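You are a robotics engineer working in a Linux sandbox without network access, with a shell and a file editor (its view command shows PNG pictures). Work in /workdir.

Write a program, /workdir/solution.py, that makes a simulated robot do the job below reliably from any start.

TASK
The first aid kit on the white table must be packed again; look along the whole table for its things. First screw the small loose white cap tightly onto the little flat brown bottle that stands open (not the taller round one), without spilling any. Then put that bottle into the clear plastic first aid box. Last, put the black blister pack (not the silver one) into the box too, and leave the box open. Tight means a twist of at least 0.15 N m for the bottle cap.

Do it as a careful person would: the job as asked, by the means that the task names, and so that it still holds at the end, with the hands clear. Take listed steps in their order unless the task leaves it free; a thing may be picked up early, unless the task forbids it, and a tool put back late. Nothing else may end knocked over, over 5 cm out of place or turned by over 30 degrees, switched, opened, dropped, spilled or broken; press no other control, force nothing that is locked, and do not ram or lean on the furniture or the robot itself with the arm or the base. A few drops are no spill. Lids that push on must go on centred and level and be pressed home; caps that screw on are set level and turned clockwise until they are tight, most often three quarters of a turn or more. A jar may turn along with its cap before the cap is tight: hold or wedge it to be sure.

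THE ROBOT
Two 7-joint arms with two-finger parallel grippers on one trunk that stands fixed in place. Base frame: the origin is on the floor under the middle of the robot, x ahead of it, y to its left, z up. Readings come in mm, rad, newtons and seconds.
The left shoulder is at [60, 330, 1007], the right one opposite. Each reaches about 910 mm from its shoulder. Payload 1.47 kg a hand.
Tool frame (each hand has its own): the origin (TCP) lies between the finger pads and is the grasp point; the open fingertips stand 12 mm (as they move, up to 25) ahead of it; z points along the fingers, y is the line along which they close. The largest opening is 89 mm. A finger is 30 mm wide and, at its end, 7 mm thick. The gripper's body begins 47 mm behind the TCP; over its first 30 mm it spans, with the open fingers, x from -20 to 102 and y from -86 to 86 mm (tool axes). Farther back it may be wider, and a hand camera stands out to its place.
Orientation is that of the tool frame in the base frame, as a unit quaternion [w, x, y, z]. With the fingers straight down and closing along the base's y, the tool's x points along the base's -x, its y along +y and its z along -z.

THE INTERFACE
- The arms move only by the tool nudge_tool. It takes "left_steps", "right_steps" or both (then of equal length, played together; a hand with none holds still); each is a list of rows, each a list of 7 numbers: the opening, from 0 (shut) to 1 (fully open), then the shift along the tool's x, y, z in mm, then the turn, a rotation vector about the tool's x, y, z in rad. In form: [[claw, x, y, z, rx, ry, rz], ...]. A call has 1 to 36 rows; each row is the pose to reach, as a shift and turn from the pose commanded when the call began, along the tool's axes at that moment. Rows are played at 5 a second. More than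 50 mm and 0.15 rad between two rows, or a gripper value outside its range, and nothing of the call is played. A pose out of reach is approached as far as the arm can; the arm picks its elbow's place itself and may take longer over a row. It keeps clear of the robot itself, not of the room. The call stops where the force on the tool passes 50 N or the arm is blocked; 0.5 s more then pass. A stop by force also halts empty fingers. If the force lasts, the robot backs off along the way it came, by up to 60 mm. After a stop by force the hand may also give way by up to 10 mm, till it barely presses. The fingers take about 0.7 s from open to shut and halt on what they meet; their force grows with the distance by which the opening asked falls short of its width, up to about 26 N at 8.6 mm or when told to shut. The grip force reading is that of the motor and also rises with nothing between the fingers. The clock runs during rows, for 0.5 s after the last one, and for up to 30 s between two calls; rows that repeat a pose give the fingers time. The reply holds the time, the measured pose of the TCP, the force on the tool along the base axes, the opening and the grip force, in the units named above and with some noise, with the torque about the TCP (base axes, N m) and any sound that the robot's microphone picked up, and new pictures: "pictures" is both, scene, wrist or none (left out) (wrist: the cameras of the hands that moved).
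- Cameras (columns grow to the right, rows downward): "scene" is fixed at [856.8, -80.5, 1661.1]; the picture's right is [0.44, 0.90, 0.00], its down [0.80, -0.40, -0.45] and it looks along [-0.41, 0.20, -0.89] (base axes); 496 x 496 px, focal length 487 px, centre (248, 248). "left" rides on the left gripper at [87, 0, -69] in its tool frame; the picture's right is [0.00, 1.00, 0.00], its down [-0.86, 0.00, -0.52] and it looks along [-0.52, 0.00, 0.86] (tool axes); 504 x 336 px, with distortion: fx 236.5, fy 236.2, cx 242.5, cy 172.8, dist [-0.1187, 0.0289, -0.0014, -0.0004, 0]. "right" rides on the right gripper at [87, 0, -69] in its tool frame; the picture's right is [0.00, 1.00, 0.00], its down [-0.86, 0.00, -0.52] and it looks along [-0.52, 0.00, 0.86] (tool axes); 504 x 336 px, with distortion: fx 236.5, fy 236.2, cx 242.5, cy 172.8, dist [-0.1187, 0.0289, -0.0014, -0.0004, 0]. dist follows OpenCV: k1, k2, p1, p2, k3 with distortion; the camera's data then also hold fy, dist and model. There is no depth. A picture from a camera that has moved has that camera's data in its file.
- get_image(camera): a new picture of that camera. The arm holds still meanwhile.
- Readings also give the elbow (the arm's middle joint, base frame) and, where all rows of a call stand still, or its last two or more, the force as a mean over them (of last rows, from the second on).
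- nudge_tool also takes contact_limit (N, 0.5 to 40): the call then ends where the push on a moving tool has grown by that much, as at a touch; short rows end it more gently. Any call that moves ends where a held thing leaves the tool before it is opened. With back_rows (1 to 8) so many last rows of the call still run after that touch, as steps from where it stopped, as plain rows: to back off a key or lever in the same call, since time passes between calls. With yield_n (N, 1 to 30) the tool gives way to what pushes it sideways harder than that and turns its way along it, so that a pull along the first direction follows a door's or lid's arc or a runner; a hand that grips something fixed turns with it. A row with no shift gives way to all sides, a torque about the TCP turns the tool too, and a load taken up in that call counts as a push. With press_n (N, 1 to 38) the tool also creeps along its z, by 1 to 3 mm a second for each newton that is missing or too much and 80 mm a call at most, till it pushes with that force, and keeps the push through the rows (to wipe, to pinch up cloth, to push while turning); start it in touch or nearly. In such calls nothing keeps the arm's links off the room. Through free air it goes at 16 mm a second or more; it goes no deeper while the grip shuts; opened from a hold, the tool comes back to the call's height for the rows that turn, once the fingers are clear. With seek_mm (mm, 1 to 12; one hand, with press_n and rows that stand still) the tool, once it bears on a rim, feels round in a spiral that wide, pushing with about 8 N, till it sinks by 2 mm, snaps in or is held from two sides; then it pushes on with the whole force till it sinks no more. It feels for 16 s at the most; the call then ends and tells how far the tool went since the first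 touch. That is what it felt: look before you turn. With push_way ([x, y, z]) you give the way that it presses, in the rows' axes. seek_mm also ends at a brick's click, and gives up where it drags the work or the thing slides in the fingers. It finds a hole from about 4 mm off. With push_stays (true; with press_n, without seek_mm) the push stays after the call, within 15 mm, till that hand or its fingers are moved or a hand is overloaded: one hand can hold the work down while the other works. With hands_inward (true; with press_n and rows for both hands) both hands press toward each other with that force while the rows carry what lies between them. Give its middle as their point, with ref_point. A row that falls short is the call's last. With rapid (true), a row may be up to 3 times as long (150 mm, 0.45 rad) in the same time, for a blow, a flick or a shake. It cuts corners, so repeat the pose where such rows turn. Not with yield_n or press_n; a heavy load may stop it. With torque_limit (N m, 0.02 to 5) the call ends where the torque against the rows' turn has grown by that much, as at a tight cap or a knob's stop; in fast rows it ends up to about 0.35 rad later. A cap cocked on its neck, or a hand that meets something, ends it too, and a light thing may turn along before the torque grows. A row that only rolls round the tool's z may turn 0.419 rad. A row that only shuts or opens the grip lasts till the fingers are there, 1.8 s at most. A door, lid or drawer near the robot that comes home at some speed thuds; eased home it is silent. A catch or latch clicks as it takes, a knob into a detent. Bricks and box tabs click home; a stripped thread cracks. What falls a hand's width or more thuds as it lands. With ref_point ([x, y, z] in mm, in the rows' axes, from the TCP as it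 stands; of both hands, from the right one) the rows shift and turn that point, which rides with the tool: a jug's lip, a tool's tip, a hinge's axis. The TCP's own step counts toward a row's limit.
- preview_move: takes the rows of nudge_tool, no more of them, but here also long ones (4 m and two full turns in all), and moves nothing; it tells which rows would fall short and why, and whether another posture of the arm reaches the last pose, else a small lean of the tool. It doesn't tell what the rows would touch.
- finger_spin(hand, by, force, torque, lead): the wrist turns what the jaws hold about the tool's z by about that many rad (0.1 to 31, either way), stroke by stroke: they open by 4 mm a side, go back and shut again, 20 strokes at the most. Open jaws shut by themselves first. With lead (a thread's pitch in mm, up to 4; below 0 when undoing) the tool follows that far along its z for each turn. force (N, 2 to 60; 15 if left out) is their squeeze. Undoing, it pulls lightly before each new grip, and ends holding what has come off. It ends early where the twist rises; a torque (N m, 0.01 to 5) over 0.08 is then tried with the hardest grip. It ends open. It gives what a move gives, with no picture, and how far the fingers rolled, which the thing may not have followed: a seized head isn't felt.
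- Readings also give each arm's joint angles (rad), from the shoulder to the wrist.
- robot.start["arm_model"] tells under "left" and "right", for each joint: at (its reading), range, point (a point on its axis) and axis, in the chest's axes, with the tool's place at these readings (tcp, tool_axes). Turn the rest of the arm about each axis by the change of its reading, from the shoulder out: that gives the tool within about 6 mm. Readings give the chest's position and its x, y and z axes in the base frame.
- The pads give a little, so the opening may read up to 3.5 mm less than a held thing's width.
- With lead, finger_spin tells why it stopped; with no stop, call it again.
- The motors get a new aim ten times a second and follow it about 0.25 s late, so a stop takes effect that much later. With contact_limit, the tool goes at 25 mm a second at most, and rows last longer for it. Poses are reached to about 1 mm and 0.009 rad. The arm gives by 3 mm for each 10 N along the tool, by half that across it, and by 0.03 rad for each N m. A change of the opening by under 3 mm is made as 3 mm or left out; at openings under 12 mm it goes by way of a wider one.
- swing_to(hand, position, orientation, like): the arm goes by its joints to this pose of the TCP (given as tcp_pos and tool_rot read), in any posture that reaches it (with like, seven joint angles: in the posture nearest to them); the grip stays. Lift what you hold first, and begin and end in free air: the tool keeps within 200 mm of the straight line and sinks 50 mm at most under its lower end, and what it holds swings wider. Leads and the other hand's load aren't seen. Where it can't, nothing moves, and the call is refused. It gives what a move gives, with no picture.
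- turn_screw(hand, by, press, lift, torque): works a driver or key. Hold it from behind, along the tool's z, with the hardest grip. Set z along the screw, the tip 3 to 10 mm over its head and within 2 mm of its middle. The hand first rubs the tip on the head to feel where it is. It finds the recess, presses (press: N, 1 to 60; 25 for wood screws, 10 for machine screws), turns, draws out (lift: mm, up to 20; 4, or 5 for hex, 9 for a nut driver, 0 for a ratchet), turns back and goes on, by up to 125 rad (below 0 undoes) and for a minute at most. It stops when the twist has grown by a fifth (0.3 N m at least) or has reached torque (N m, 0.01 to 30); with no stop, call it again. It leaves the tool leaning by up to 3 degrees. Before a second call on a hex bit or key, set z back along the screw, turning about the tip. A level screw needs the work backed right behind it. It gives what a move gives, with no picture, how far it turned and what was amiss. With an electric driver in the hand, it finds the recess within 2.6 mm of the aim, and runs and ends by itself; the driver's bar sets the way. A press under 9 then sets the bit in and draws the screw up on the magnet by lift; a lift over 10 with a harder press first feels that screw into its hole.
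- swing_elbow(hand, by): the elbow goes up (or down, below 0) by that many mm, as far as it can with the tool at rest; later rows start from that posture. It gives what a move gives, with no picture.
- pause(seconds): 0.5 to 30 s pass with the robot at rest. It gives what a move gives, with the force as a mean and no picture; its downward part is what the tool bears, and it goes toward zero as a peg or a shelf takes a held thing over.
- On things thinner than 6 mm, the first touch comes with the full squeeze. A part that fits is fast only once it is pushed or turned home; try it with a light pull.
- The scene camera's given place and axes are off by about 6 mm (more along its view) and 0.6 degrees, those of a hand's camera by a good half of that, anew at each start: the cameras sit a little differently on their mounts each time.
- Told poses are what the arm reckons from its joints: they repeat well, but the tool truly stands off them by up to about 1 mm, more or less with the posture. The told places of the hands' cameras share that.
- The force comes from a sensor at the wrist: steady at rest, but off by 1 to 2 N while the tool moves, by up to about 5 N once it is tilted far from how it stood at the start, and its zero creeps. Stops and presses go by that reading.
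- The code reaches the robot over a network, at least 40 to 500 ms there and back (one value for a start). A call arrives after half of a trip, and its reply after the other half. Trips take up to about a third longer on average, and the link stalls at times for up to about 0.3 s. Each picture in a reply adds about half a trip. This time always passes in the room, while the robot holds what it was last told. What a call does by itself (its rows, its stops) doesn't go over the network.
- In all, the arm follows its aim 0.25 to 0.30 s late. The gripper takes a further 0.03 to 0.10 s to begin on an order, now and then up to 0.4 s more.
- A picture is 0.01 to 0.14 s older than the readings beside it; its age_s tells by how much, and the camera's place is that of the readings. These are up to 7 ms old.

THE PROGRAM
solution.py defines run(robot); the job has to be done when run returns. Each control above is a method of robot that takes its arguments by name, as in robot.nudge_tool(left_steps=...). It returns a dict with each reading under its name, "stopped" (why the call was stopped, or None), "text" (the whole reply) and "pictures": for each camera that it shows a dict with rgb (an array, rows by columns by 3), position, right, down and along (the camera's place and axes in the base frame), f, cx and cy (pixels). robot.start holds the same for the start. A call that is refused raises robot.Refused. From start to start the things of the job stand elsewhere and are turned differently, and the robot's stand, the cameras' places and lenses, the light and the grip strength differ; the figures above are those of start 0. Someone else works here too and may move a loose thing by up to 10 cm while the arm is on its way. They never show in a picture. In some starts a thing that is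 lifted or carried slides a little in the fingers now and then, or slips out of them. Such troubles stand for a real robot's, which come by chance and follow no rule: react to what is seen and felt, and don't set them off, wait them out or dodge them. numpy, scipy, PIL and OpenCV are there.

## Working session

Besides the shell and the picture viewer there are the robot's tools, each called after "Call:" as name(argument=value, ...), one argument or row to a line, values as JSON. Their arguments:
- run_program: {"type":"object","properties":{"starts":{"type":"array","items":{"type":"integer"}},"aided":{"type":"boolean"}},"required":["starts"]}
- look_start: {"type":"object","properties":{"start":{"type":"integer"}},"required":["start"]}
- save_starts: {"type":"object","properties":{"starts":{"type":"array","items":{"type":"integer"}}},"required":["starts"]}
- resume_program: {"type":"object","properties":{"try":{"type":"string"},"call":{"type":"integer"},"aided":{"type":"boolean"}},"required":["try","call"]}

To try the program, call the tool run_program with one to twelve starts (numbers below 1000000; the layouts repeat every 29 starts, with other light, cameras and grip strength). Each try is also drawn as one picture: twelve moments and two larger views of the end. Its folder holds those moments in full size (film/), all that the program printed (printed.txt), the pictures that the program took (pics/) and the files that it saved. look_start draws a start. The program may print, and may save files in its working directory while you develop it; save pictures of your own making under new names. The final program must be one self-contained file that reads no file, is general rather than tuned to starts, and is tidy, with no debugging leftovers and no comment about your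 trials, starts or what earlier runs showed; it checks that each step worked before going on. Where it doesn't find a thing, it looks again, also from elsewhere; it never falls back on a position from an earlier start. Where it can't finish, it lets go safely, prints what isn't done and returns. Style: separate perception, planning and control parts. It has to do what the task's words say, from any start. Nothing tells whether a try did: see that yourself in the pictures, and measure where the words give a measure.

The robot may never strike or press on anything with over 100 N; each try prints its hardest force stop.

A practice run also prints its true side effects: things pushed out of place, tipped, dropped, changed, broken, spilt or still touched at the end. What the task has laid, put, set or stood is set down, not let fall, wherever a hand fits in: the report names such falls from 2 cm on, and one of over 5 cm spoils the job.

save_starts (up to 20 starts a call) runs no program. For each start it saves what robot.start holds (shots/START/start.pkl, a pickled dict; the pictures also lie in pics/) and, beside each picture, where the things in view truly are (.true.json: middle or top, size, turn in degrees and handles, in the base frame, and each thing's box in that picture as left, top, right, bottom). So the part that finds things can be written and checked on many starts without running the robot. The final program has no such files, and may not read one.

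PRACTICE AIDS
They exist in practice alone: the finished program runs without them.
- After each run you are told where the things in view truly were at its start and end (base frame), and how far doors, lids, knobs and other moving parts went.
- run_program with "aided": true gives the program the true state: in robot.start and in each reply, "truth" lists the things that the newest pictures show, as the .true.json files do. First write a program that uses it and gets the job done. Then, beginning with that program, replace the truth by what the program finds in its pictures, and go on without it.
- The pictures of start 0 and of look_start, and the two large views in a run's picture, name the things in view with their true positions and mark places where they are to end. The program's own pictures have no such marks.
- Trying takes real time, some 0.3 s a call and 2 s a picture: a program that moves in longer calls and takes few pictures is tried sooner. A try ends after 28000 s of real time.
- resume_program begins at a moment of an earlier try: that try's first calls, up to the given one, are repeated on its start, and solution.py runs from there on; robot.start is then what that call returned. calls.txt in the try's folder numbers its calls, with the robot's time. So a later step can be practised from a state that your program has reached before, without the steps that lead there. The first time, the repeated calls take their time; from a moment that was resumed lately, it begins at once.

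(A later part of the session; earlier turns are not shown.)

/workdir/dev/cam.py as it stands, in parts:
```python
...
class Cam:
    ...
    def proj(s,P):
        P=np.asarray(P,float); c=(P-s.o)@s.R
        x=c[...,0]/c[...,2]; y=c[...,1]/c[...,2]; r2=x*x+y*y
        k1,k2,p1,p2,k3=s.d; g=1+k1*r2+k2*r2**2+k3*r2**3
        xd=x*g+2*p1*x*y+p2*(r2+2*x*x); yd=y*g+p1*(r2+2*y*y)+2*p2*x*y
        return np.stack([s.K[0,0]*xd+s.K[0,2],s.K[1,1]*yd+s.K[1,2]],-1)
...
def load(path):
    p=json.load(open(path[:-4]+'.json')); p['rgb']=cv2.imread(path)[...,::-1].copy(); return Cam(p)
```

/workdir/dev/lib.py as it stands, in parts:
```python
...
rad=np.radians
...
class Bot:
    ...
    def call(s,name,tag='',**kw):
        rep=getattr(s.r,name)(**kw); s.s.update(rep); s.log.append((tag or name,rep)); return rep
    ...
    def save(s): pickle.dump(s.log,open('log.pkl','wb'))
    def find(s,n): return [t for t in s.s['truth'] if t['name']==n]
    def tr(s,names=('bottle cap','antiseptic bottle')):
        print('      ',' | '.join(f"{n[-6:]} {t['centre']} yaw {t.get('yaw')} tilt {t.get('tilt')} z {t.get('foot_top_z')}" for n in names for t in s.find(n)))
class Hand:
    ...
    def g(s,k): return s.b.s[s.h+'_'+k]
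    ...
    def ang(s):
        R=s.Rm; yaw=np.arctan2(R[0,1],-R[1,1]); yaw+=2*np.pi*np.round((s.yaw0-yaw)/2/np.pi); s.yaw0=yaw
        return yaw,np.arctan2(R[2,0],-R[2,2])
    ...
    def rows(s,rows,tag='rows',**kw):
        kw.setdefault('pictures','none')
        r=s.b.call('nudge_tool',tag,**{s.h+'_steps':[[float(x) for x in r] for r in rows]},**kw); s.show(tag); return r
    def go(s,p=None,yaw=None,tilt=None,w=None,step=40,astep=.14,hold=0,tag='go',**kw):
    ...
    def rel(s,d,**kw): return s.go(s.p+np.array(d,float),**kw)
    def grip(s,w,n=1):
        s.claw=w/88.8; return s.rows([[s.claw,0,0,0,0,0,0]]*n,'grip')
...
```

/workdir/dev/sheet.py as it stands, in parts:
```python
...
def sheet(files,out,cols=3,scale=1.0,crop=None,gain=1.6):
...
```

```bash
cd /workdir; ls; ls dev; ls runs; ls runs/011_start6/pics; cat dev/lib.py; cat dev/cam.py; cat dev/sheet.py
```

```text
dev
pics
runs
shots
solution.py
start0
v
cam.py
e1.py
e2.py
e3.py
e4.py
e5.py
e6.py
e7.py
kin.py
lib.py
mk.sh
p.sh
sheet.py
003_start0
004_start0
005_start0
006_start6
007_start6
008_start6
009_start6
010_start6
011_start6
000_left.json
000_left.png
000_right.json
000_right.png
000_scene.json
000_scene.png
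009_right.json
009_right.png
012_right.json
012_right.png
014_right.json
014_right.png
016_right.json
016_right.png
019_right.json
019_right.png
import numpy as np
from scipy.spatial.transform import Rotation
def tool_axes(yaw,tilt):
    c,s=np.cos(tilt),np.sin(tilt)
    return Rotation.from_rotvec([0,0,yaw]).as_matrix()@np.array([[c,0,s],[0,-1,0],[s,0,-c]])
class Kin:
    def __init__(s,start,h):
        m=start['arm_model'][h]; o=np.array(start['chest position'])
        s.at=np.array(m['at']); s.lim=np.array(m['range']); s.pt=np.array(m['point'])+o; s.ax=np.array(m['axis']); s.ax/=np.linalg.norm(s.ax,axis=1)[:,None]
        s.tcp=np.array(m['tcp'])+o; s.R=np.array(m['tool_axes']).T
    def fk(s,q):
        R=np.eye(3); t=np.zeros(3); P=[];A=[]
        T=Rotation.from_rotvec(s.ax*(q-s.at)[:,None]).as_matrix()
        for i in range(7):
            P.append(R@s.pt[i]+t); A.append(R@s.ax[i])
            t=t+R@(s.pt[i]-T[i]@s.pt[i]); R=R@T[i]
        return R@s.tcp+t,R@s.R,np.array(P),np.array(A)
    def ik(s,p,R,q,free=(0,1,3,4,5,6)):
        q=np.array(q,float); free=list(free)
        for i in range(100):
            x,Rr,P,A=s.fk(q); e=np.r_[p-x,300*Rotation.from_matrix(R@Rr.T).as_rotvec()]
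            if np.linalg.norm(e)<.5: return q
            J=np.r_[np.cross(A,x-P).T,300*A.T][:,free]
            d=J.T@np.linalg.solve(J@J.T+100*np.eye(6),e); d*=min(1,.3/abs(d).max())
            q[free]+=d; q=np.clip(q,s.lim[:,0],s.lim[:,1])
        return None
import pickle, cv2
rad=np.radians
def qR(q): return Rotation.from_quat([q[1],q[2],q[3],q[0]]).as_matrix()
def tip(w): return -30.04+np.sqrt(55**2-((w-88.8)/2+35.465)**2)
class Bot:
    def __init__(s,robot):
        s.r=robot; s.s=dict(robot.start); s.s.update(robot.pause(seconds=.5) if 'left_tcp_pos' not in s.s else {}); s.log=[]; s.truth=robot.start.get('truth')
        s.L=Hand(s,'left'); s.R=Hand(s,'right')
    def call(s,name,tag='',**kw):
        rep=getattr(s.r,name)(**kw); s.s.update(rep); s.log.append((tag or name,rep)); return rep
    def pic(s,c,tag=''): return s.call('get_image','pic '+tag,camera=c)
    def save(s): pickle.dump(s.log,open('log.pkl','wb'))
    def find(s,n): return [t for t in s.s['truth'] if t['name']==n]
    def tr(s,names=('bottle cap','antiseptic bottle')):
        print('      ',' | '.join(f"{n[-6:]} {t['centre']} yaw {t.get('yaw')} tilt {t.get('tilt')} z {t.get('foot_top_z')}" for n in names for t in s.find(n)))
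class Hand:
    def __init__(s,b,h):
        s.b=b; s.h=h; s.claw=min(1,s.g('gripper_width')/88.8); s.sg=1 if h=='left' else -1
        q=s.g('joint angles'); p=s.p; az=np.arctan2(p[1]-s.sg*330,p[0]-60); s.yaw0=az+s.sg*q[6]; s.K=Kin(b.r.start,h) if 'arm_model' in b.r.start else None
    def g(s,k): return s.b.s[s.h+'_'+k]
    @property
    def p(s): return np.array(s.g('tcp_pos'))
    @property
    def Rm(s): return qR(s.g('tool_rot'))
    def ang(s):
        R=s.Rm; yaw=np.arctan2(R[0,1],-R[1,1]); yaw+=2*np.pi*np.round((s.yaw0-yaw)/2/np.pi); s.yaw0=yaw
        return yaw,np.arctan2(R[2,0],-R[2,2])
    def show(s,tag):
        y,t=s.ang(); extra=[l for l in s.b.s['text'].split('\n') if not l.startswith(('t:','left_','right_','chest','stopped in','stops so')) and 'joints allow' not in l]
        print(s.h[0],tag,s.b.s['t'],s.g('tcp_pos'),'%.0f %.0f'%(np.degrees(y),np.degrees(t)),'F',s.g('force'),'Tz',s.g('torque')[2],'w',s.g('gripper_width'),'q',np.round(s.g('joint angles'),1).tolist(),'ely',round(s.g('elbow')[1]),(s.b.s['stopped'] or '')[:90],*extra)
    def rows(s,rows,tag='rows',**kw):
        kw.setdefault('pictures','none')
        r=s.b.call('nudge_tool',tag,**{s.h+'_steps':[[float(x) for x in r] for r in rows]},**kw); s.show(tag); return r
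    def go(s,p=None,yaw=None,tilt=None,w=None,step=40,astep=.14,hold=0,tag='go',**kw):
        p0,R0=s.p,s.Rm; y0,t0=s.ang(); p=p0 if p is None else np.array(p,float); yaw=y0 if yaw is None else yaw; tilt=t0 if tilt is None else tilt
        if w is not None: s.claw=w/88.8
        n=int(max(1,np.ceil(np.linalg.norm(p-p0)/step),np.ceil(np.hypot(yaw-y0,tilt-t0)/astep))); rows=[]
        if n+hold>36 or abs(yaw-y0)>3:
            s.go((p+p0)/2,(yaw+y0)/2,(tilt+t0)/2,None,step,astep,0,tag,**kw); return s.go(p,yaw,tilt,None,step,astep,hold,tag,**kw)
        for k in list(range(1,n+1))+[n]*hold:
            f=k/n; R=tool_axes(y0+f*(yaw-y0),t0+f*(tilt-t0))
            rows.append([s.claw,*(R0.T@(p-p0)*f),*Rotation.from_matrix(R0.T@R).as_rotvec()])
        s.yaw0=(yaw+y0)/2
        return s.rows(rows,tag,**kw)
    def rel(s,d,**kw): return s.go(s.p+np.array(d,float),**kw)
    def grip(s,w,n=1):
        s.claw=w/88.8; return s.rows([[s.claw,0,0,0,0,0,0]]*n,'grip')
    def pic(s,tag=''): return s.b.pic(s.h,tag)

def swing(s,p,yaw,tilt):
    p=np.array(p,float); az=np.arctan2(p[1]-s.sg*330,p[0]-60); R=tool_axes(yaw,tilt)
    q=s.K.ik(p,R,[-s.sg*az,.3,0,1.8,0,1,s.sg*(yaw-az)]); Q=Rotation.from_matrix(R).as_quat()
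    s.b.call('swing_to',hand=s.h,position=p.tolist(),orientation=[Q[3],*Q[:3]],like=q.tolist()); s.yaw0=yaw; s.show('swing')
Hand.swing=swing
import numpy as np, cv2, pickle, json
class Cam:
    def __init__(s,p):
        s.rgb=p.get('rgb'); s.o=np.array(p['position'],float)
        R=np.array([p['right'],p['down'],p['along']],float).T
        u,_,vt=np.linalg.svd(R); s.R=u@vt
        s.K=np.array([[p['f'],0,p['cx']],[0,p.get('fy',p['f']),p['cy']],[0,0,1.]])
        s.d=np.array(p.get('dist',[0]*5),float); s.p=p
    def proj(s,P):
        P=np.asarray(P,float); c=(P-s.o)@s.R
        x=c[...,0]/c[...,2]; y=c[...,1]/c[...,2]; r2=x*x+y*y
        k1,k2,p1,p2,k3=s.d; g=1+k1*r2+k2*r2**2+k3*r2**3
        xd=x*g+2*p1*x*y+p2*(r2+2*x*x); yd=y*g+p1*(r2+2*y*y)+2*p2*x*y
        return np.stack([s.K[0,0]*xd+s.K[0,2],s.K[1,1]*yd+s.K[1,2]],-1)
    def ray(s,uv):
        uv=np.asarray(uv,float).reshape(-1,1,2)
        n=cv2.undistortPointsIter(uv,s.K,s.d,None,None,(3,50,1e-9)).reshape(-1,2)
        return np.c_[n,np.ones(len(n))]@s.R.T
    def at(s,uv,z):
        r=s.ray(uv); return s.o+r*((z-s.o[2])/r[:,2])[:,None]
    def ortho(s,x0,x1,y0,y1,z,res=1.):
        X,Y=np.meshgrid(np.arange(x0,x1,res),np.arange(y0,y1,res),indexing='ij')
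        uv=s.proj(np.stack([X,Y,np.full_like(X,z)],-1)).astype(np.float32)
        return cv2.remap(s.rgb,uv[...,0],uv[...,1],cv2.INTER_CUBIC)
def start(i): return pickle.load(open(f'/workdir/shots/{i}/start.pkl','rb'))
def truth(i):
    th={}
    for c in ['scene','left','right']:
        for t in json.load(open(f'/workdir/shots/{i}/pics/000_{c}.true.json'))['things']:
            th[(t['name'],tuple(t['centre']))]=t
    return list(th.values())
def load(path):
    p=json.load(open(path[:-4]+'.json')); p['rgb']=cv2.imread(path)[...,::-1].copy(); return Cam(p)
import sys,cv2,numpy as np,glob
def sheet(files,out,cols=3,scale=1.0,crop=None,gain=1.6):
    ims=[]
    for f in files:
        im=cv2.imread(f) if isinstance(f,str) else f
        if crop: im=im[crop[1]:crop[3],crop[0]:crop[2]]
        im=np.clip(im.astype(float)*gain,0,255).astype(np.uint8)
        im=cv2.resize(im,None,fx=scale,fy=scale,interpolation=cv2.INTER_CUBIC)
        if isinstance(f,str): cv2.putText(im,f.split('/')[-1][:-4],(3,14),0,.5,(0,255,255),1)
        ims.append(im)
    H=max(i.shape[0] for i in ims); W=max(i.shape[1] for i in ims)
    ims=[cv2.copyMakeBorder(i,0,H-i.shape[0],0,W-i.shape[1],0) for i in ims]
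    while len(ims)%cols: ims.append(ims[0]*0)
    cv2.imwrite(out,np.vstack([np.hstack(ims[i:i+cols]) for i in range(0,len(ims),cols)]))
```

```bash
cd /workdir; cat dev/e6.py; echo ------; cat dev/e7.py; echo -----; cat dev/e5.py; cat dev/mk.sh dev/p.sh
```

```text
def run(robot):
    b=Bot(robot); L,R=b.L,b.R; L.claw=0; R.claw=0
    bot=np.array([597.,-12]); Y=rad(20)
    R.go([bot[0]-1.5,bot[1]+2.5,849],Y,0,hold=1)
    R.rel([0,0,-20],step=1,contact_limit=3,tag='touch')
    r=R.rows([[0,0,0,0,0,0,0]]*3,'seek',press_n=6,seek_mm=4); b.tr()
    seat=R.p; done=0
    def brief(tag):
        c=b.find('bottle cap')[0]; print(tag,R.g('tcp_pos'),'yaw %.1f'%np.degrees(R.ang()[0]),'F',R.g('force'),'Tz',R.g('torque')[2],'LTz',L.g('torque')[2],'cap',c['yaw'],c['foot_top_z'],'w',R.g('gripper_width'),R.g('gripper_force'),(b.s['stopped'] or '')[:60])
    show=R.show; R.show=brief
    for k in range(3):
        a=rad(105); n=12
        R.rows([[0,0,0,3/6.283*a*i/n,0,0,a*i/n] for i in range(1,n+1)],'turn',torque_limit=.1); done+=a
        R.grip(34); R.go(seat-[0,0,3*done/6.283],Y,0,hold=1); R.grip(0)
    for k in range(24):
        R.rows([[0,0,0,.035,0,0,.07]]*3,'step')
    R.grip(34); R.go(seat-[0,0,3],Y,0,hold=1)
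    for T in(.15,.2,.3):
        r=b.call('finger_spin',hand='right',by=1.0,force=30,torque=T,lead=3); brief('spin'); print([l for l in r['text'].split('\n')[-5:]])
    b.save()
------
def run(robot):
    b=Bot(robot); L,R=b.L,b.R
    L.swing([560,150,950],0,0)
    R.swing([560,-250,1000],rad(0),0)
    R.go([560,-120,1000],rad(90),0); R.go([560,-110,1000],rad(90),rad(80)); R.go([560,-150,1000],rad(90),rad(105),hold=2)
    for y,w in((0,88.8),(90,88.8),(90,70),(90,28),(180-20,28)):
        L.go([560,150,950],rad(y),0,w=w,hold=4); R.pic()
    b.save()
-----
def run(robot):
    global ARM
    b=Bot(robot); L,R=b.L,b.R; L.claw=0; R.claw=0
    bot=np.array([597.,-12]); Y=rad(-20)
    R.go([bot[0]+1.5,bot[1]+1.5,849],Y,0,hold=1)
    R.rel([0,0,-20],step=1,contact_limit=3,tag='touch'); b.tr()
    r=R.rows([[0,0,0,0,0,0,0]]*3,'seek',press_n=6,seek_mm=4); b.tr(); print(r['text'][-400:])
    for k in range(8):
        for j in range(3):
            r=R.rows([[0,0,0,0,0,0,.1*i] for i in range(1,7)],'turn',press_n=4,torque_limit=.2); b.tr(); print('   left Tz',L.g('torque'))
            if r['stopped']: break
        if r['stopped']: break
        R.grip(34); R.go(None,Y); R.grip(0); b.tr()
    print(r['text'])
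    b.call('pause',seconds=1); R.show('pause'); print(L.g('torque'))
    R.grip(34); b.tr(); print(L.g('torque'))
    b.save()
#!/bin/bash
cat /workdir/dev/lib.py /workdir/dev/$1.py > /workdir/solution.py
#!/bin/bash
d=$(ls -d /workdir/runs/* | tail -1); echo $d; cut -c1-${1:-230} $d/printed.txt
```

```bash
cd /workdir; python3 -c "
import sys; sys.path.insert(0,'dev')
from sheet import sheet
import glob
f=sorted(glob.glob('runs/011_start6/pics/0[01]?_right.png'))[1:]
sheet(f,'v/grip.png',cols=2,scale=1.6,gain=1.5)
"
```

```text
(no output)
```

View /workdir/v/grip.png

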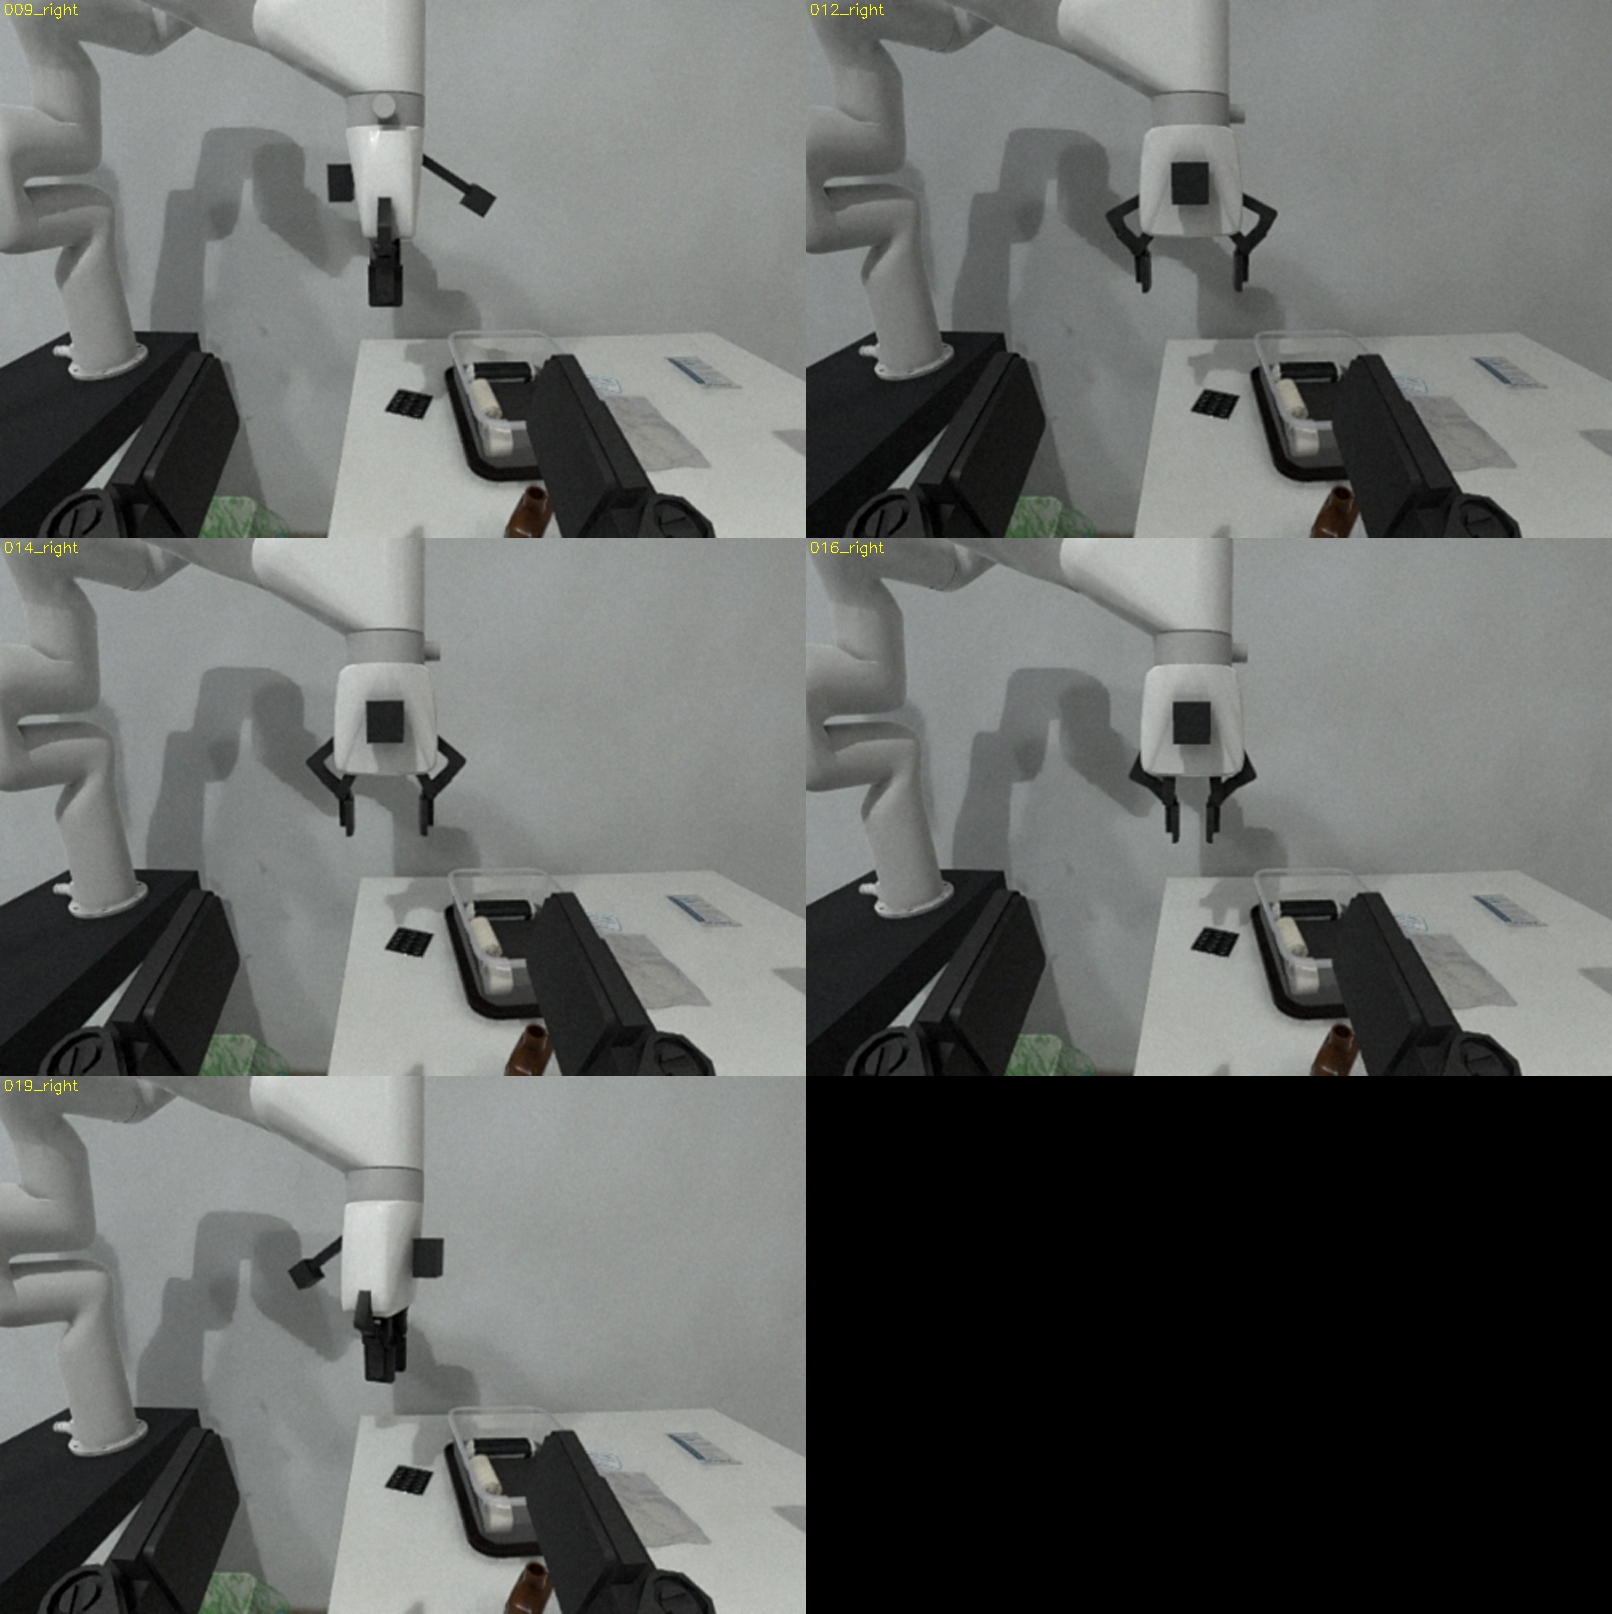

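```bash
cd /workdir; cat > /tmp/m.py <<'E'
import sys; sys.path.insert(0,'dev')
from cam import *
ims=[]
for n in ('009','012','014','016'):
    c=load(f'runs/011_start6/pics/{n}_right.png')
    U,V=np.meshgrid(np.arange(-120,120,.5),np.arange(-200,40,.5))
    uv=c.proj(np.stack([560+U,150+0*U,950-V],-1)).astype(np.float32)
    im=cv2.remap(c.rgb[...,::-1],uv[...,0],uv[...,1],cv2.INTER_CUBIC); im=np.clip(im*1.6,0,255).astype(np.uint8)
    for k in range(-120,120,20):
        cv2.line(im,((k+120)*2,0),((k+120)*2,480),(0,200,255) if k else (0,0,255),1); cv2.putText(im,str(k),((k+120)*2+1,475),0,.35,(255,0,0),1)
    for k in range(-200,40,20):
        cv2.line(im,(0,(k+200)*2),(480,(k+200)*2),(0,200,255) if k else (0,0,255),1); cv2.putText(im,str(k),(0,(k+200)*2-1),0,.35,(255,0,0),1)
    ims.append(im)
cv2.imwrite('v/grip2.png',cv2.resize(np.vstack([np.hstack(ims[:2]),np.hstack(ims[2:])]),None,fx=1.4,fy=1.4))
E
python3 /tmp/m.py
```

```text
(no output)
```

View /workdir/v/grip2.png

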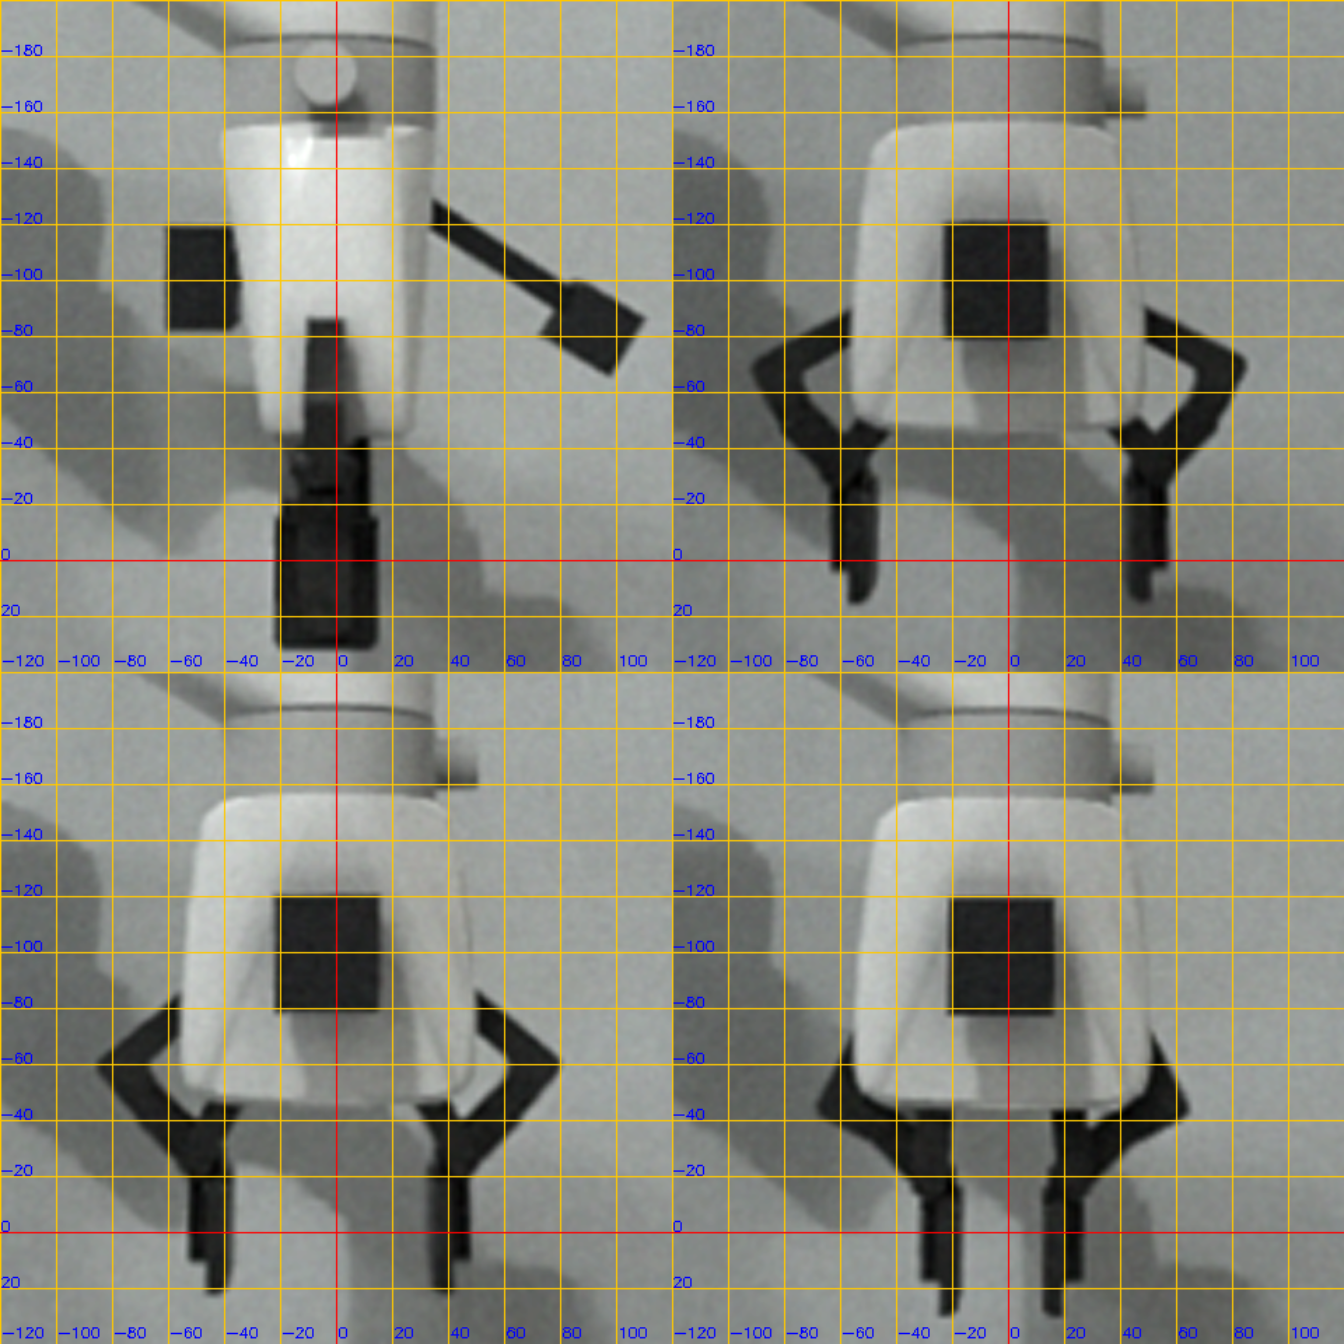

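```bash
cd /workdir; cat > dev/e8.py <<'E'
def run(robot):
    b=Bot(robot); L,R=b.L,b.R; L.claw=0; R.claw=0
    bot=np.array([597.,-12]); Y=rad(-20)
    R.go([bot[0]+1.0,bot[1]+.5,849],Y,0,hold=1)
    R.rel([0,0,-20],step=1,contact_limit=3,tag='touch')
    r=R.rows([[0,0,0,0,0,0,0]]*3,'seek',press_n=6,seek_mm=4); b.tr()
    seat=R.p; done=0
    def brief(tag):
        c=b.find('bottle cap')[0]; print(tag,R.g('tcp_pos'),'yaw %.1f'%np.degrees(R.ang()[0]),'F',R.g('force'),'Tz',R.g('torque')[2],'LTz',L.g('torque')[2],'cap',c['yaw'],c['foot_top_z'],'w',R.g('gripper_width'),R.g('gripper_force'),(b.s['stopped'] or '')[:60])
    show=R.show; R.show=brief
    for k in range(4):
        a=rad(80); n=10
        R.rows([[0,0,0,3/6.283*a*i/n,0,0,a*i/n] for i in range(1,n+1)],'turn',torque_limit=.1); done+=a
        R.grip(34); R.go(seat-[0,0,3*done/6.283],Y,0,hold=1); R.grip(0)
    for k in range(20):
        R.rows([[0,0,0,.035,0,0,.07]]*3,'step')
    R.grip(34); R.go(seat-[0,0,3],Y,0,hold=1)
    for T in(.15,.2,.3):
        r=b.call('finger_spin',hand='right',by=1.0,force=30,torque=T,lead=3); brief('spin'); print([l for l in r['text'].split('\n')[-3:]])
    b.save()
E
dev/mk.sh e8
```

```text
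(no output)
```

Call:
resume_program(
  try="008_start6",
  call=32,
  aided=true,
)

```text
start 6: the program ran to its end; ended at 164 s after 44 calls; force stops 0; side effects: antiseptic bottle is still touched; picture: runs/012_start6/film.png
truly, at the start (base frame, mm): antiseptic bottle middle [679.0, -9.0, 773.0], turned 52.0 degrees; first aid box middle [736.0, 211.0, 770.0], turned 1.0 degrees; blister pack middle [591.0, 240.0, 732.0], turned 69.0 degrees; bottle cap middle [610.0, -110.0, 737.0], turned 0.0 degrees; contents list middle [585.0, -345.0, 731.0], its own corners [[538.0, -422.0, 730.0], [643.0, -415.0, 730.0], [632.0, -268.0, 730.0], [528.0, -275.0, 731.0]], 100% lying open; blister pack middle [695.0, -310.0, 732.0], turned 14.0 degrees
truly, at the end (base frame, mm): antiseptic bottle middle [598.0, -11.0, 774.0], turned 120.0 degrees; first aid box middle [736.0, 211.0, 770.0], turned 1.0 degrees; blister pack middle [591.0, 240.0, 732.0], turned 69.0 degrees; bottle cap middle [598.0, -11.0, 813.0], turned 1.0 degrees; surgical tape roll middle [689.0, 130.0, 757.0], turned 90.0 degrees; crepe bandage middle [780.0, 48.0, 750.0]; gauze bandage middle [694.0, 217.0, 751.0]; first aid lid middle [736.0, 210.0, 736.0], turned -179.0 degrees; cotton wool roll middle [737.0, 288.0, 753.0]; plaster strip middle [868.0, 172.0, 731.0], its own corners [[825.0, 106.0, 731.0], [911.0, 106.0, 731.0], [911.0, 238.0, 731.0], [825.0, 238.0, 730.0]], 100% lying open; blister pack middle [695.0, -310.0, 732.0], turned 14.0 degrees; gauze swab middle [893.0, 136.0, 732.0], its own corners [[868.0, 93.0, 734.0], [936.0, 112.0, 731.0], [917.0, 179.0, 732.0], [850.0, 160.0, 732.0]], 100% lying open; clear plastic bag middle [893.0, 168.0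, 732.0]; contents list middle [585.0, -345.0, 731.0], its own corners [[538.0, -422.0, 730.0], [643.0, -415.0, 730.0], [632.0, -268.0, 730.0], [528.0, -275.0, 731.0]], 100% lying open; wipe sachet middle [844.0, 307.0, 732.0]; pill box middle [850.0, -318.0, 741.0], turned 2.0 degrees
 -0.2] Tz 0.17 LTz -0.08 cap 13.0 [806.0, 820.0] w 22.7 20.7 
step [596.4, -9.6, 833.8] yaw -52.0 F [0.2, 0.5, -0.2] Tz 0.22 LTz -0.14 cap 9.0 [806.0, 820.0] w 22.7 20.6 
step [596.3, -9.9, 833.8] yaw -55.8 F [-1.0, 1.8, 0.1] Tz 0.25 LTz -0.18 cap 5.0 [806.0, 820.0] w 22.7 21.2 
step [596.4, -9.9, 833.7] yaw -59.7 F [-0.3, 1.3, -0.3] Tz 0.26 LTz -0.2 cap 1.0 [806.0, 820.0] w 22.7 20.7 
step [596.3, -9.6, 833.7] yaw -63.9 F [0.1, 0.7, -0.1] Tz 0.29 LTz -0.21 cap -1.0 [806.0, 820.0] w 22.7 20.9 
step [596.7, -10.1, 833.7] yaw -67.8 F [-0.2, 0.0, 0.3] Tz 0.26 LTz -0.19 cap -1.0 [806.0, 820.0] w 22.7 20.4 
step [596.7, -10.0, 833.7] yaw -71.8 F [0.5, 0.1, -0.1] Tz 0.24 LTz -0.17 cap -1.0 [806.0, 820.0] w 22.7 20.4 
step [596.6, -9.9, 833.7] yaw -75.8 F [0.2, 0.5, -0.1] Tz 0.21 LTz -0.14 cap -1.0 [806.0, 820.0] w 22.7 21.5 
step [596.6, -9.8, 833.7] yaw -79.7 F [0.1, 0.0, 0.0] Tz 0.29 LTz -0.22 cap -2.0 [806.0, 820.0] w 22.7 20.9 
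step [596.4, -9.9, 833.7] yaw -83.7 F [-0.4, 0.1, 0.0] Tz 0.34 LTz -0.26 cap -2.0 [806.0, 820.0] w 22.7 20.7 
step [596.5, -10.0, 833.7] yaw -87.7 F [0.0, -0.1, 0.1] Tz 0.32 LTz -0.23 cap -2.0 [806.0, 820.0] w 22.7 20.7 
step [596.5, -9.8, 833.7] yaw -92.1 F [0.3, 0.5, -0.3] Tz 0.28 LTz -0.2 cap -2.0 [806.0, 820.0] w 22.7 21.1 
step [596.7, -10.1, 833.7] yaw -95.9 F [0.3, -0.5, 0.1] Tz 0.22 LTz -0.14 cap -1.0 [806.0, 820.0] w 22.7 20.6 
step [596.6, -9.7, 833.7] yaw -100.0 F [0.8, 0.4, -0.1] Tz 0.19 LTz -0.12 cap -1.0 [806.0, 820.0] w 22.7 21.2 
grip [596.6, -9.7, 833.6] yaw -100.6 F [0.2, 0.2, -0.1] Tz -0.01 LTz 0.11 cap 0.0 [806.0, 820.0] w 33.9 0.0 
go [596.6, -10.8, 834.0] yaw -19.8 F [0.2, -0.1, -0.2] Tz -0.01 LTz 0.12 cap 0.0 [806.0, 820.0] w 33.9 0.0 
spin [596.7, -9.9, 834.4] yaw -22.6 F [0.2, -0.1, -0.3] Tz -0.01 LTz 0.17 cap 1.0 [806.0, 820.0] w 34.7 0.1 the twist at the wrist rose to the torque asked for
['fingers rolled: 0.017', 'strokes: 2', 'stopped: the twist at the wrist rose to the torque asked for']
spin [596.4, -9.6, 834.4] yaw -26.5 F [0.0, -0.3, 0.1] Tz -0.01 LTz 0.13 cap 0.0 [806.0, 820.0] w 35.3 0.0 the twist at the wrist rose to the torque asked for
['fingers rolled: 0.017', 'strokes: 2', 'stopped: the twist at the wrist rose to the torque asked for']
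spin [596.0, -9.1, 834.3] yaw -33.5 F [-0.1, -0.1, 0.0] Tz -0.01 LTz 0.11 cap 1.0 [806.0, 820.0] w 35.3 0.1 the twist at the wrist rose to the torque asked for
['fingers rolled: 0.017', 'strokes: 2', 'stopped: the twist at the wrist rose to the torque asked for']
```

```bash
cd /workdir; dev/p.sh 200 | head -40; ls runs/012_start6
```

```text
/workdir/runs/012_start6
r go 52.9 [598.3, -11.3, 849.1] -20 -0 F [0.1, 0.3, 0.2] Tz -0.01 w 22.7 q [0.3, 0.7, 0.3, 1.5, -0.2, 1.0, 1.0] ely -245 
r touch 55.3 [598.3, -11.5, 844.3] -20 -0 F [-0.1, 0.1, 0.8] Tz -0.01 w 22.7 q [0.3, 0.7, 0.3, 1.5, -0.2, 1.0, 1.0] ely -245 stopped in row 8 (right hand): the force on the tool changed by as much as 
r seek 63.5 [596.9, -10.0, 836.3] -20 0 F [-0.1, -0.8, 0.6] Tz -0.01 w 22.7 q [0.3, 0.7, 0.3, 1.5, -0.2, 1.0, 1.0] ely -242 stopped in row 3 (right hand): it sank and bears again, or is held from two 
       le cap [597.0, -11.0, 816.0] yaw 0.0 tilt 0 z [809.0, 823.0] | bottle [597.0, -11.0, 774.0] yaw 120.0 tilt 0 z [730.0, 817.0]
turn [597.3, -9.7, 835.4] yaw -100.4 F [0.7, 0.3, -0.3] Tz 0.01 LTz 0.04 cap -80.0 [809.0, 823.0] w 22.7 21.2 
grip [597.3, -9.6, 835.5] yaw -100.3 F [-0.2, 0.0, 0.1] Tz -0.01 LTz 0.1 cap -80.0 [809.0, 823.0] w 33.9 0.1 
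go [597.0, -10.6, 836.0] yaw -19.9 F [0.0, -0.1, 0.2] Tz -0.01 LTz 0.11 cap -80.0 [809.0, 823.0] w 33.9 0.0 
grip [597.0, -10.4, 835.9] yaw -19.9 F [0.2, 0.5, 0.2] Tz -0.01 LTz 0.09 cap -80.0 [809.0, 823.0] w 22.7 20.8 
turn [597.1, -10.0, 834.9] yaw -100.1 F [0.3, 0.5, 0.2] Tz 0.01 LTz 0.07 cap -160.0 [808.0, 822.0] w 22.7 21.0 
grip [597.2, -10.0, 834.9] yaw -100.0 F [-0.2, -0.1, 0.2] Tz -0.01 LTz 0.1 cap -160.0 [808.0, 822.0] w 33.9 0.1 
go [596.8, -10.6, 834.8] yaw -20.0 F [-0.1, -0.1, 0.0] Tz -0.01 LTz 0.11 cap -160.0 [808.0, 822.0] w 33.9 0.1 
grip [596.7, -10.1, 835.2] yaw -20.0 F [0.3, -0.3, 0.5] Tz -0.01 LTz 0.1 cap -160.0 [808.0, 822.0] w 22.7 21.0 
turn [596.7, -9.6, 834.0] yaw -100.1 F [0.2, 0.6, -0.2] Tz 0.01 LTz 0.04 cap 120.0 [807.0, 821.0] w 22.7 21.2 
grip [596.7, -9.7, 834.0] yaw -100.0 F [-0.4, 0.1, -0.2] Tz -0.01 LTz 0.09 cap 120.0 [807.0, 821.0] w 33.9 0.0 
go [596.7, -10.5, 834.5] yaw -20.0 F [-0.3, -0.1, 0.0] Tz -0.01 LTz 0.08 cap 120.0 [807.0, 821.0] w 33.9 0.0 
grip [596.8, -10.3, 834.6] yaw -20.1 F [-0.2, 0.6, -0.1] Tz 0.0 LTz 0.07 cap 120.0 [807.0, 821.0] w 22.7 20.8 
turn [597.0, -10.1, 833.7] yaw -100.0 F [0.3, 0.8, -0.3] Tz 0.02 LTz 0.04 cap 40.0 [807.0, 821.0] w 22.7 20.5 
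grip [597.0, -10.4, 833.5] yaw -99.8 F [-0.4, 0.0, -0.2] Tz 0.0 LTz 0.08 cap 41.0 [807.0, 821.0] w 33.9 0.1 
go [596.5, -10.5, 833.9] yaw -20.3 F [-0.5, 0.0, -0.1] Tz -0.01 LTz 0.08 cap 41.0 [807.0, 821.0] w 33.9 0.0 
grip [596.5, -10.3, 833.9] yaw -20.4 F [-0.3, 0.7, 0.1] Tz 0.0 LTz 0.06 cap 40.0 [807.0, 821.0] w 22.7 20.9 
step [596.6, -10.2, 833.9] yaw -24.0 F [0.4, 1.0, -0.3] Tz 0.01 LTz 0.07 cap 37.0 [806.0, 821.0] w 22.7 21.3 
step [596.6, -10.0, 833.9] yaw -28.4 F [0.4, 0.8, -0.1] Tz 0.01 LTz 0.08 cap 33.0 [806.0, 821.0] w 22.7 21.4 
step [596.7, -10.0, 833.8] yaw -32.0 F [-0.2, 0.6, -0.1] Tz 0.01 LTz 0.09 cap 29.0 [806.0, 820.0] w 22.7 20.5 
step [596.7, -9.9, 833.8] yaw -36.1 F [0.0, 0.3, -0.1] Tz 0.05 LTz 0.03 cap 25.0 [806.0, 820.0] w 22.7 21.3 
step [596.6, -9.8, 833.7] yaw -40.1 F [-0.1, 0.4, -0.2] Tz 0.08 LTz -0.02 cap 21.0 [806.0, 820.0] w 22.7 20.7 
step [596.5, -9.7, 833.7] yaw -44.0 F [-0.1, 0.0, -0.1] Tz 0.12 LTz -0.05 cap 17.0 [806.0, 820.0] w 22.7 21.0 
step [596.5, -9.7, 833.9] yaw -48.2 F [0.1, 0.8, -0.2] Tz 0.17 LTz -0.08 cap 13.0 [806.0, 820.0] w 22.7 20.7 
step [596.4, -9.6, 833.8] yaw -52.0 F [0.2, 0.5, -0.2] Tz 0.22 LTz -0.14 cap 9.0 [806.0, 820.0] w 22.7 20.6 
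step [596.3, -9.9, 833.8] yaw -55.8 F [-1.0, 1.8, 0.1] Tz 0.25 LTz -0.18 cap 5.0 [806.0, 820.0] w 22.7 21.2 
step [596.4, -9.9, 833.7] yaw -59.7 F [-0.3, 1.3, -0.3] Tz 0.26 LTz -0.2 cap 1.0 [806.0, 820.0] w 22.7 20.7 
step [596.3, -9.6, 833.7] yaw -63.9 F [0.1, 0.7, -0.1] Tz 0.29 LTz -0.21 cap -1.0 [806.0, 820.0] w 22.7 20.9 
step [596.7, -10.1, 833.7] yaw -67.8 F [-0.2, 0.0, 0.3] Tz 0.26 LTz -0.19 cap -1.0 [806.0, 820.0] w 22.7 20.4 
step [596.7, -10.0, 833.7] yaw -71.8 F [0.5, 0.1, -0.1] Tz 0.24 LTz -0.17 cap -1.0 [806.0, 820.0] w 22.7 20.4 
step [596.6, -9.9, 833.7] yaw -75.8 F [0.2, 0.5, -0.1] Tz 0.21 LTz -0.14 cap -1.0 [806.0, 820.0] w 22.7 21.5 
step [596.6, -9.8, 833.7] yaw -79.7 F [0.1, 0.0, 0.0] Tz 0.29 LTz -0.22 cap -2.0 [806.0, 820.0] w 22.7 20.9 
step [596.4, -9.9, 833.7] yaw -83.7 F [-0.4, 0.1, 0.0] Tz 0.34 LTz -0.26 cap -2.0 [806.0, 820.0] w 22.7 20.7 
step [596.5, -10.0, 833.7] yaw -87.7 F [0.0, -0.1, 0.1] Tz 0.32 LTz -0.23 cap -2.0 [806.0, 820.0] w 22.7 20.7 
step [596.5, -9.8, 833.7] yaw -92.1 F [0.3, 0.5, -0.3] Tz 0.28 LTz -0.2 cap -2.0 [806.0, 820.0] w 22.7 21.1 
step [596.7, -10.1, 833.7] yaw -95.9 F [0.3, -0.5, 0.1] Tz 0.22 LTz -0.14 cap -1.0 [806.0, 820.0] w 22.7 20.6 
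calls.txt
film
film.png
log.pkl
printed.txt
solution.py
```

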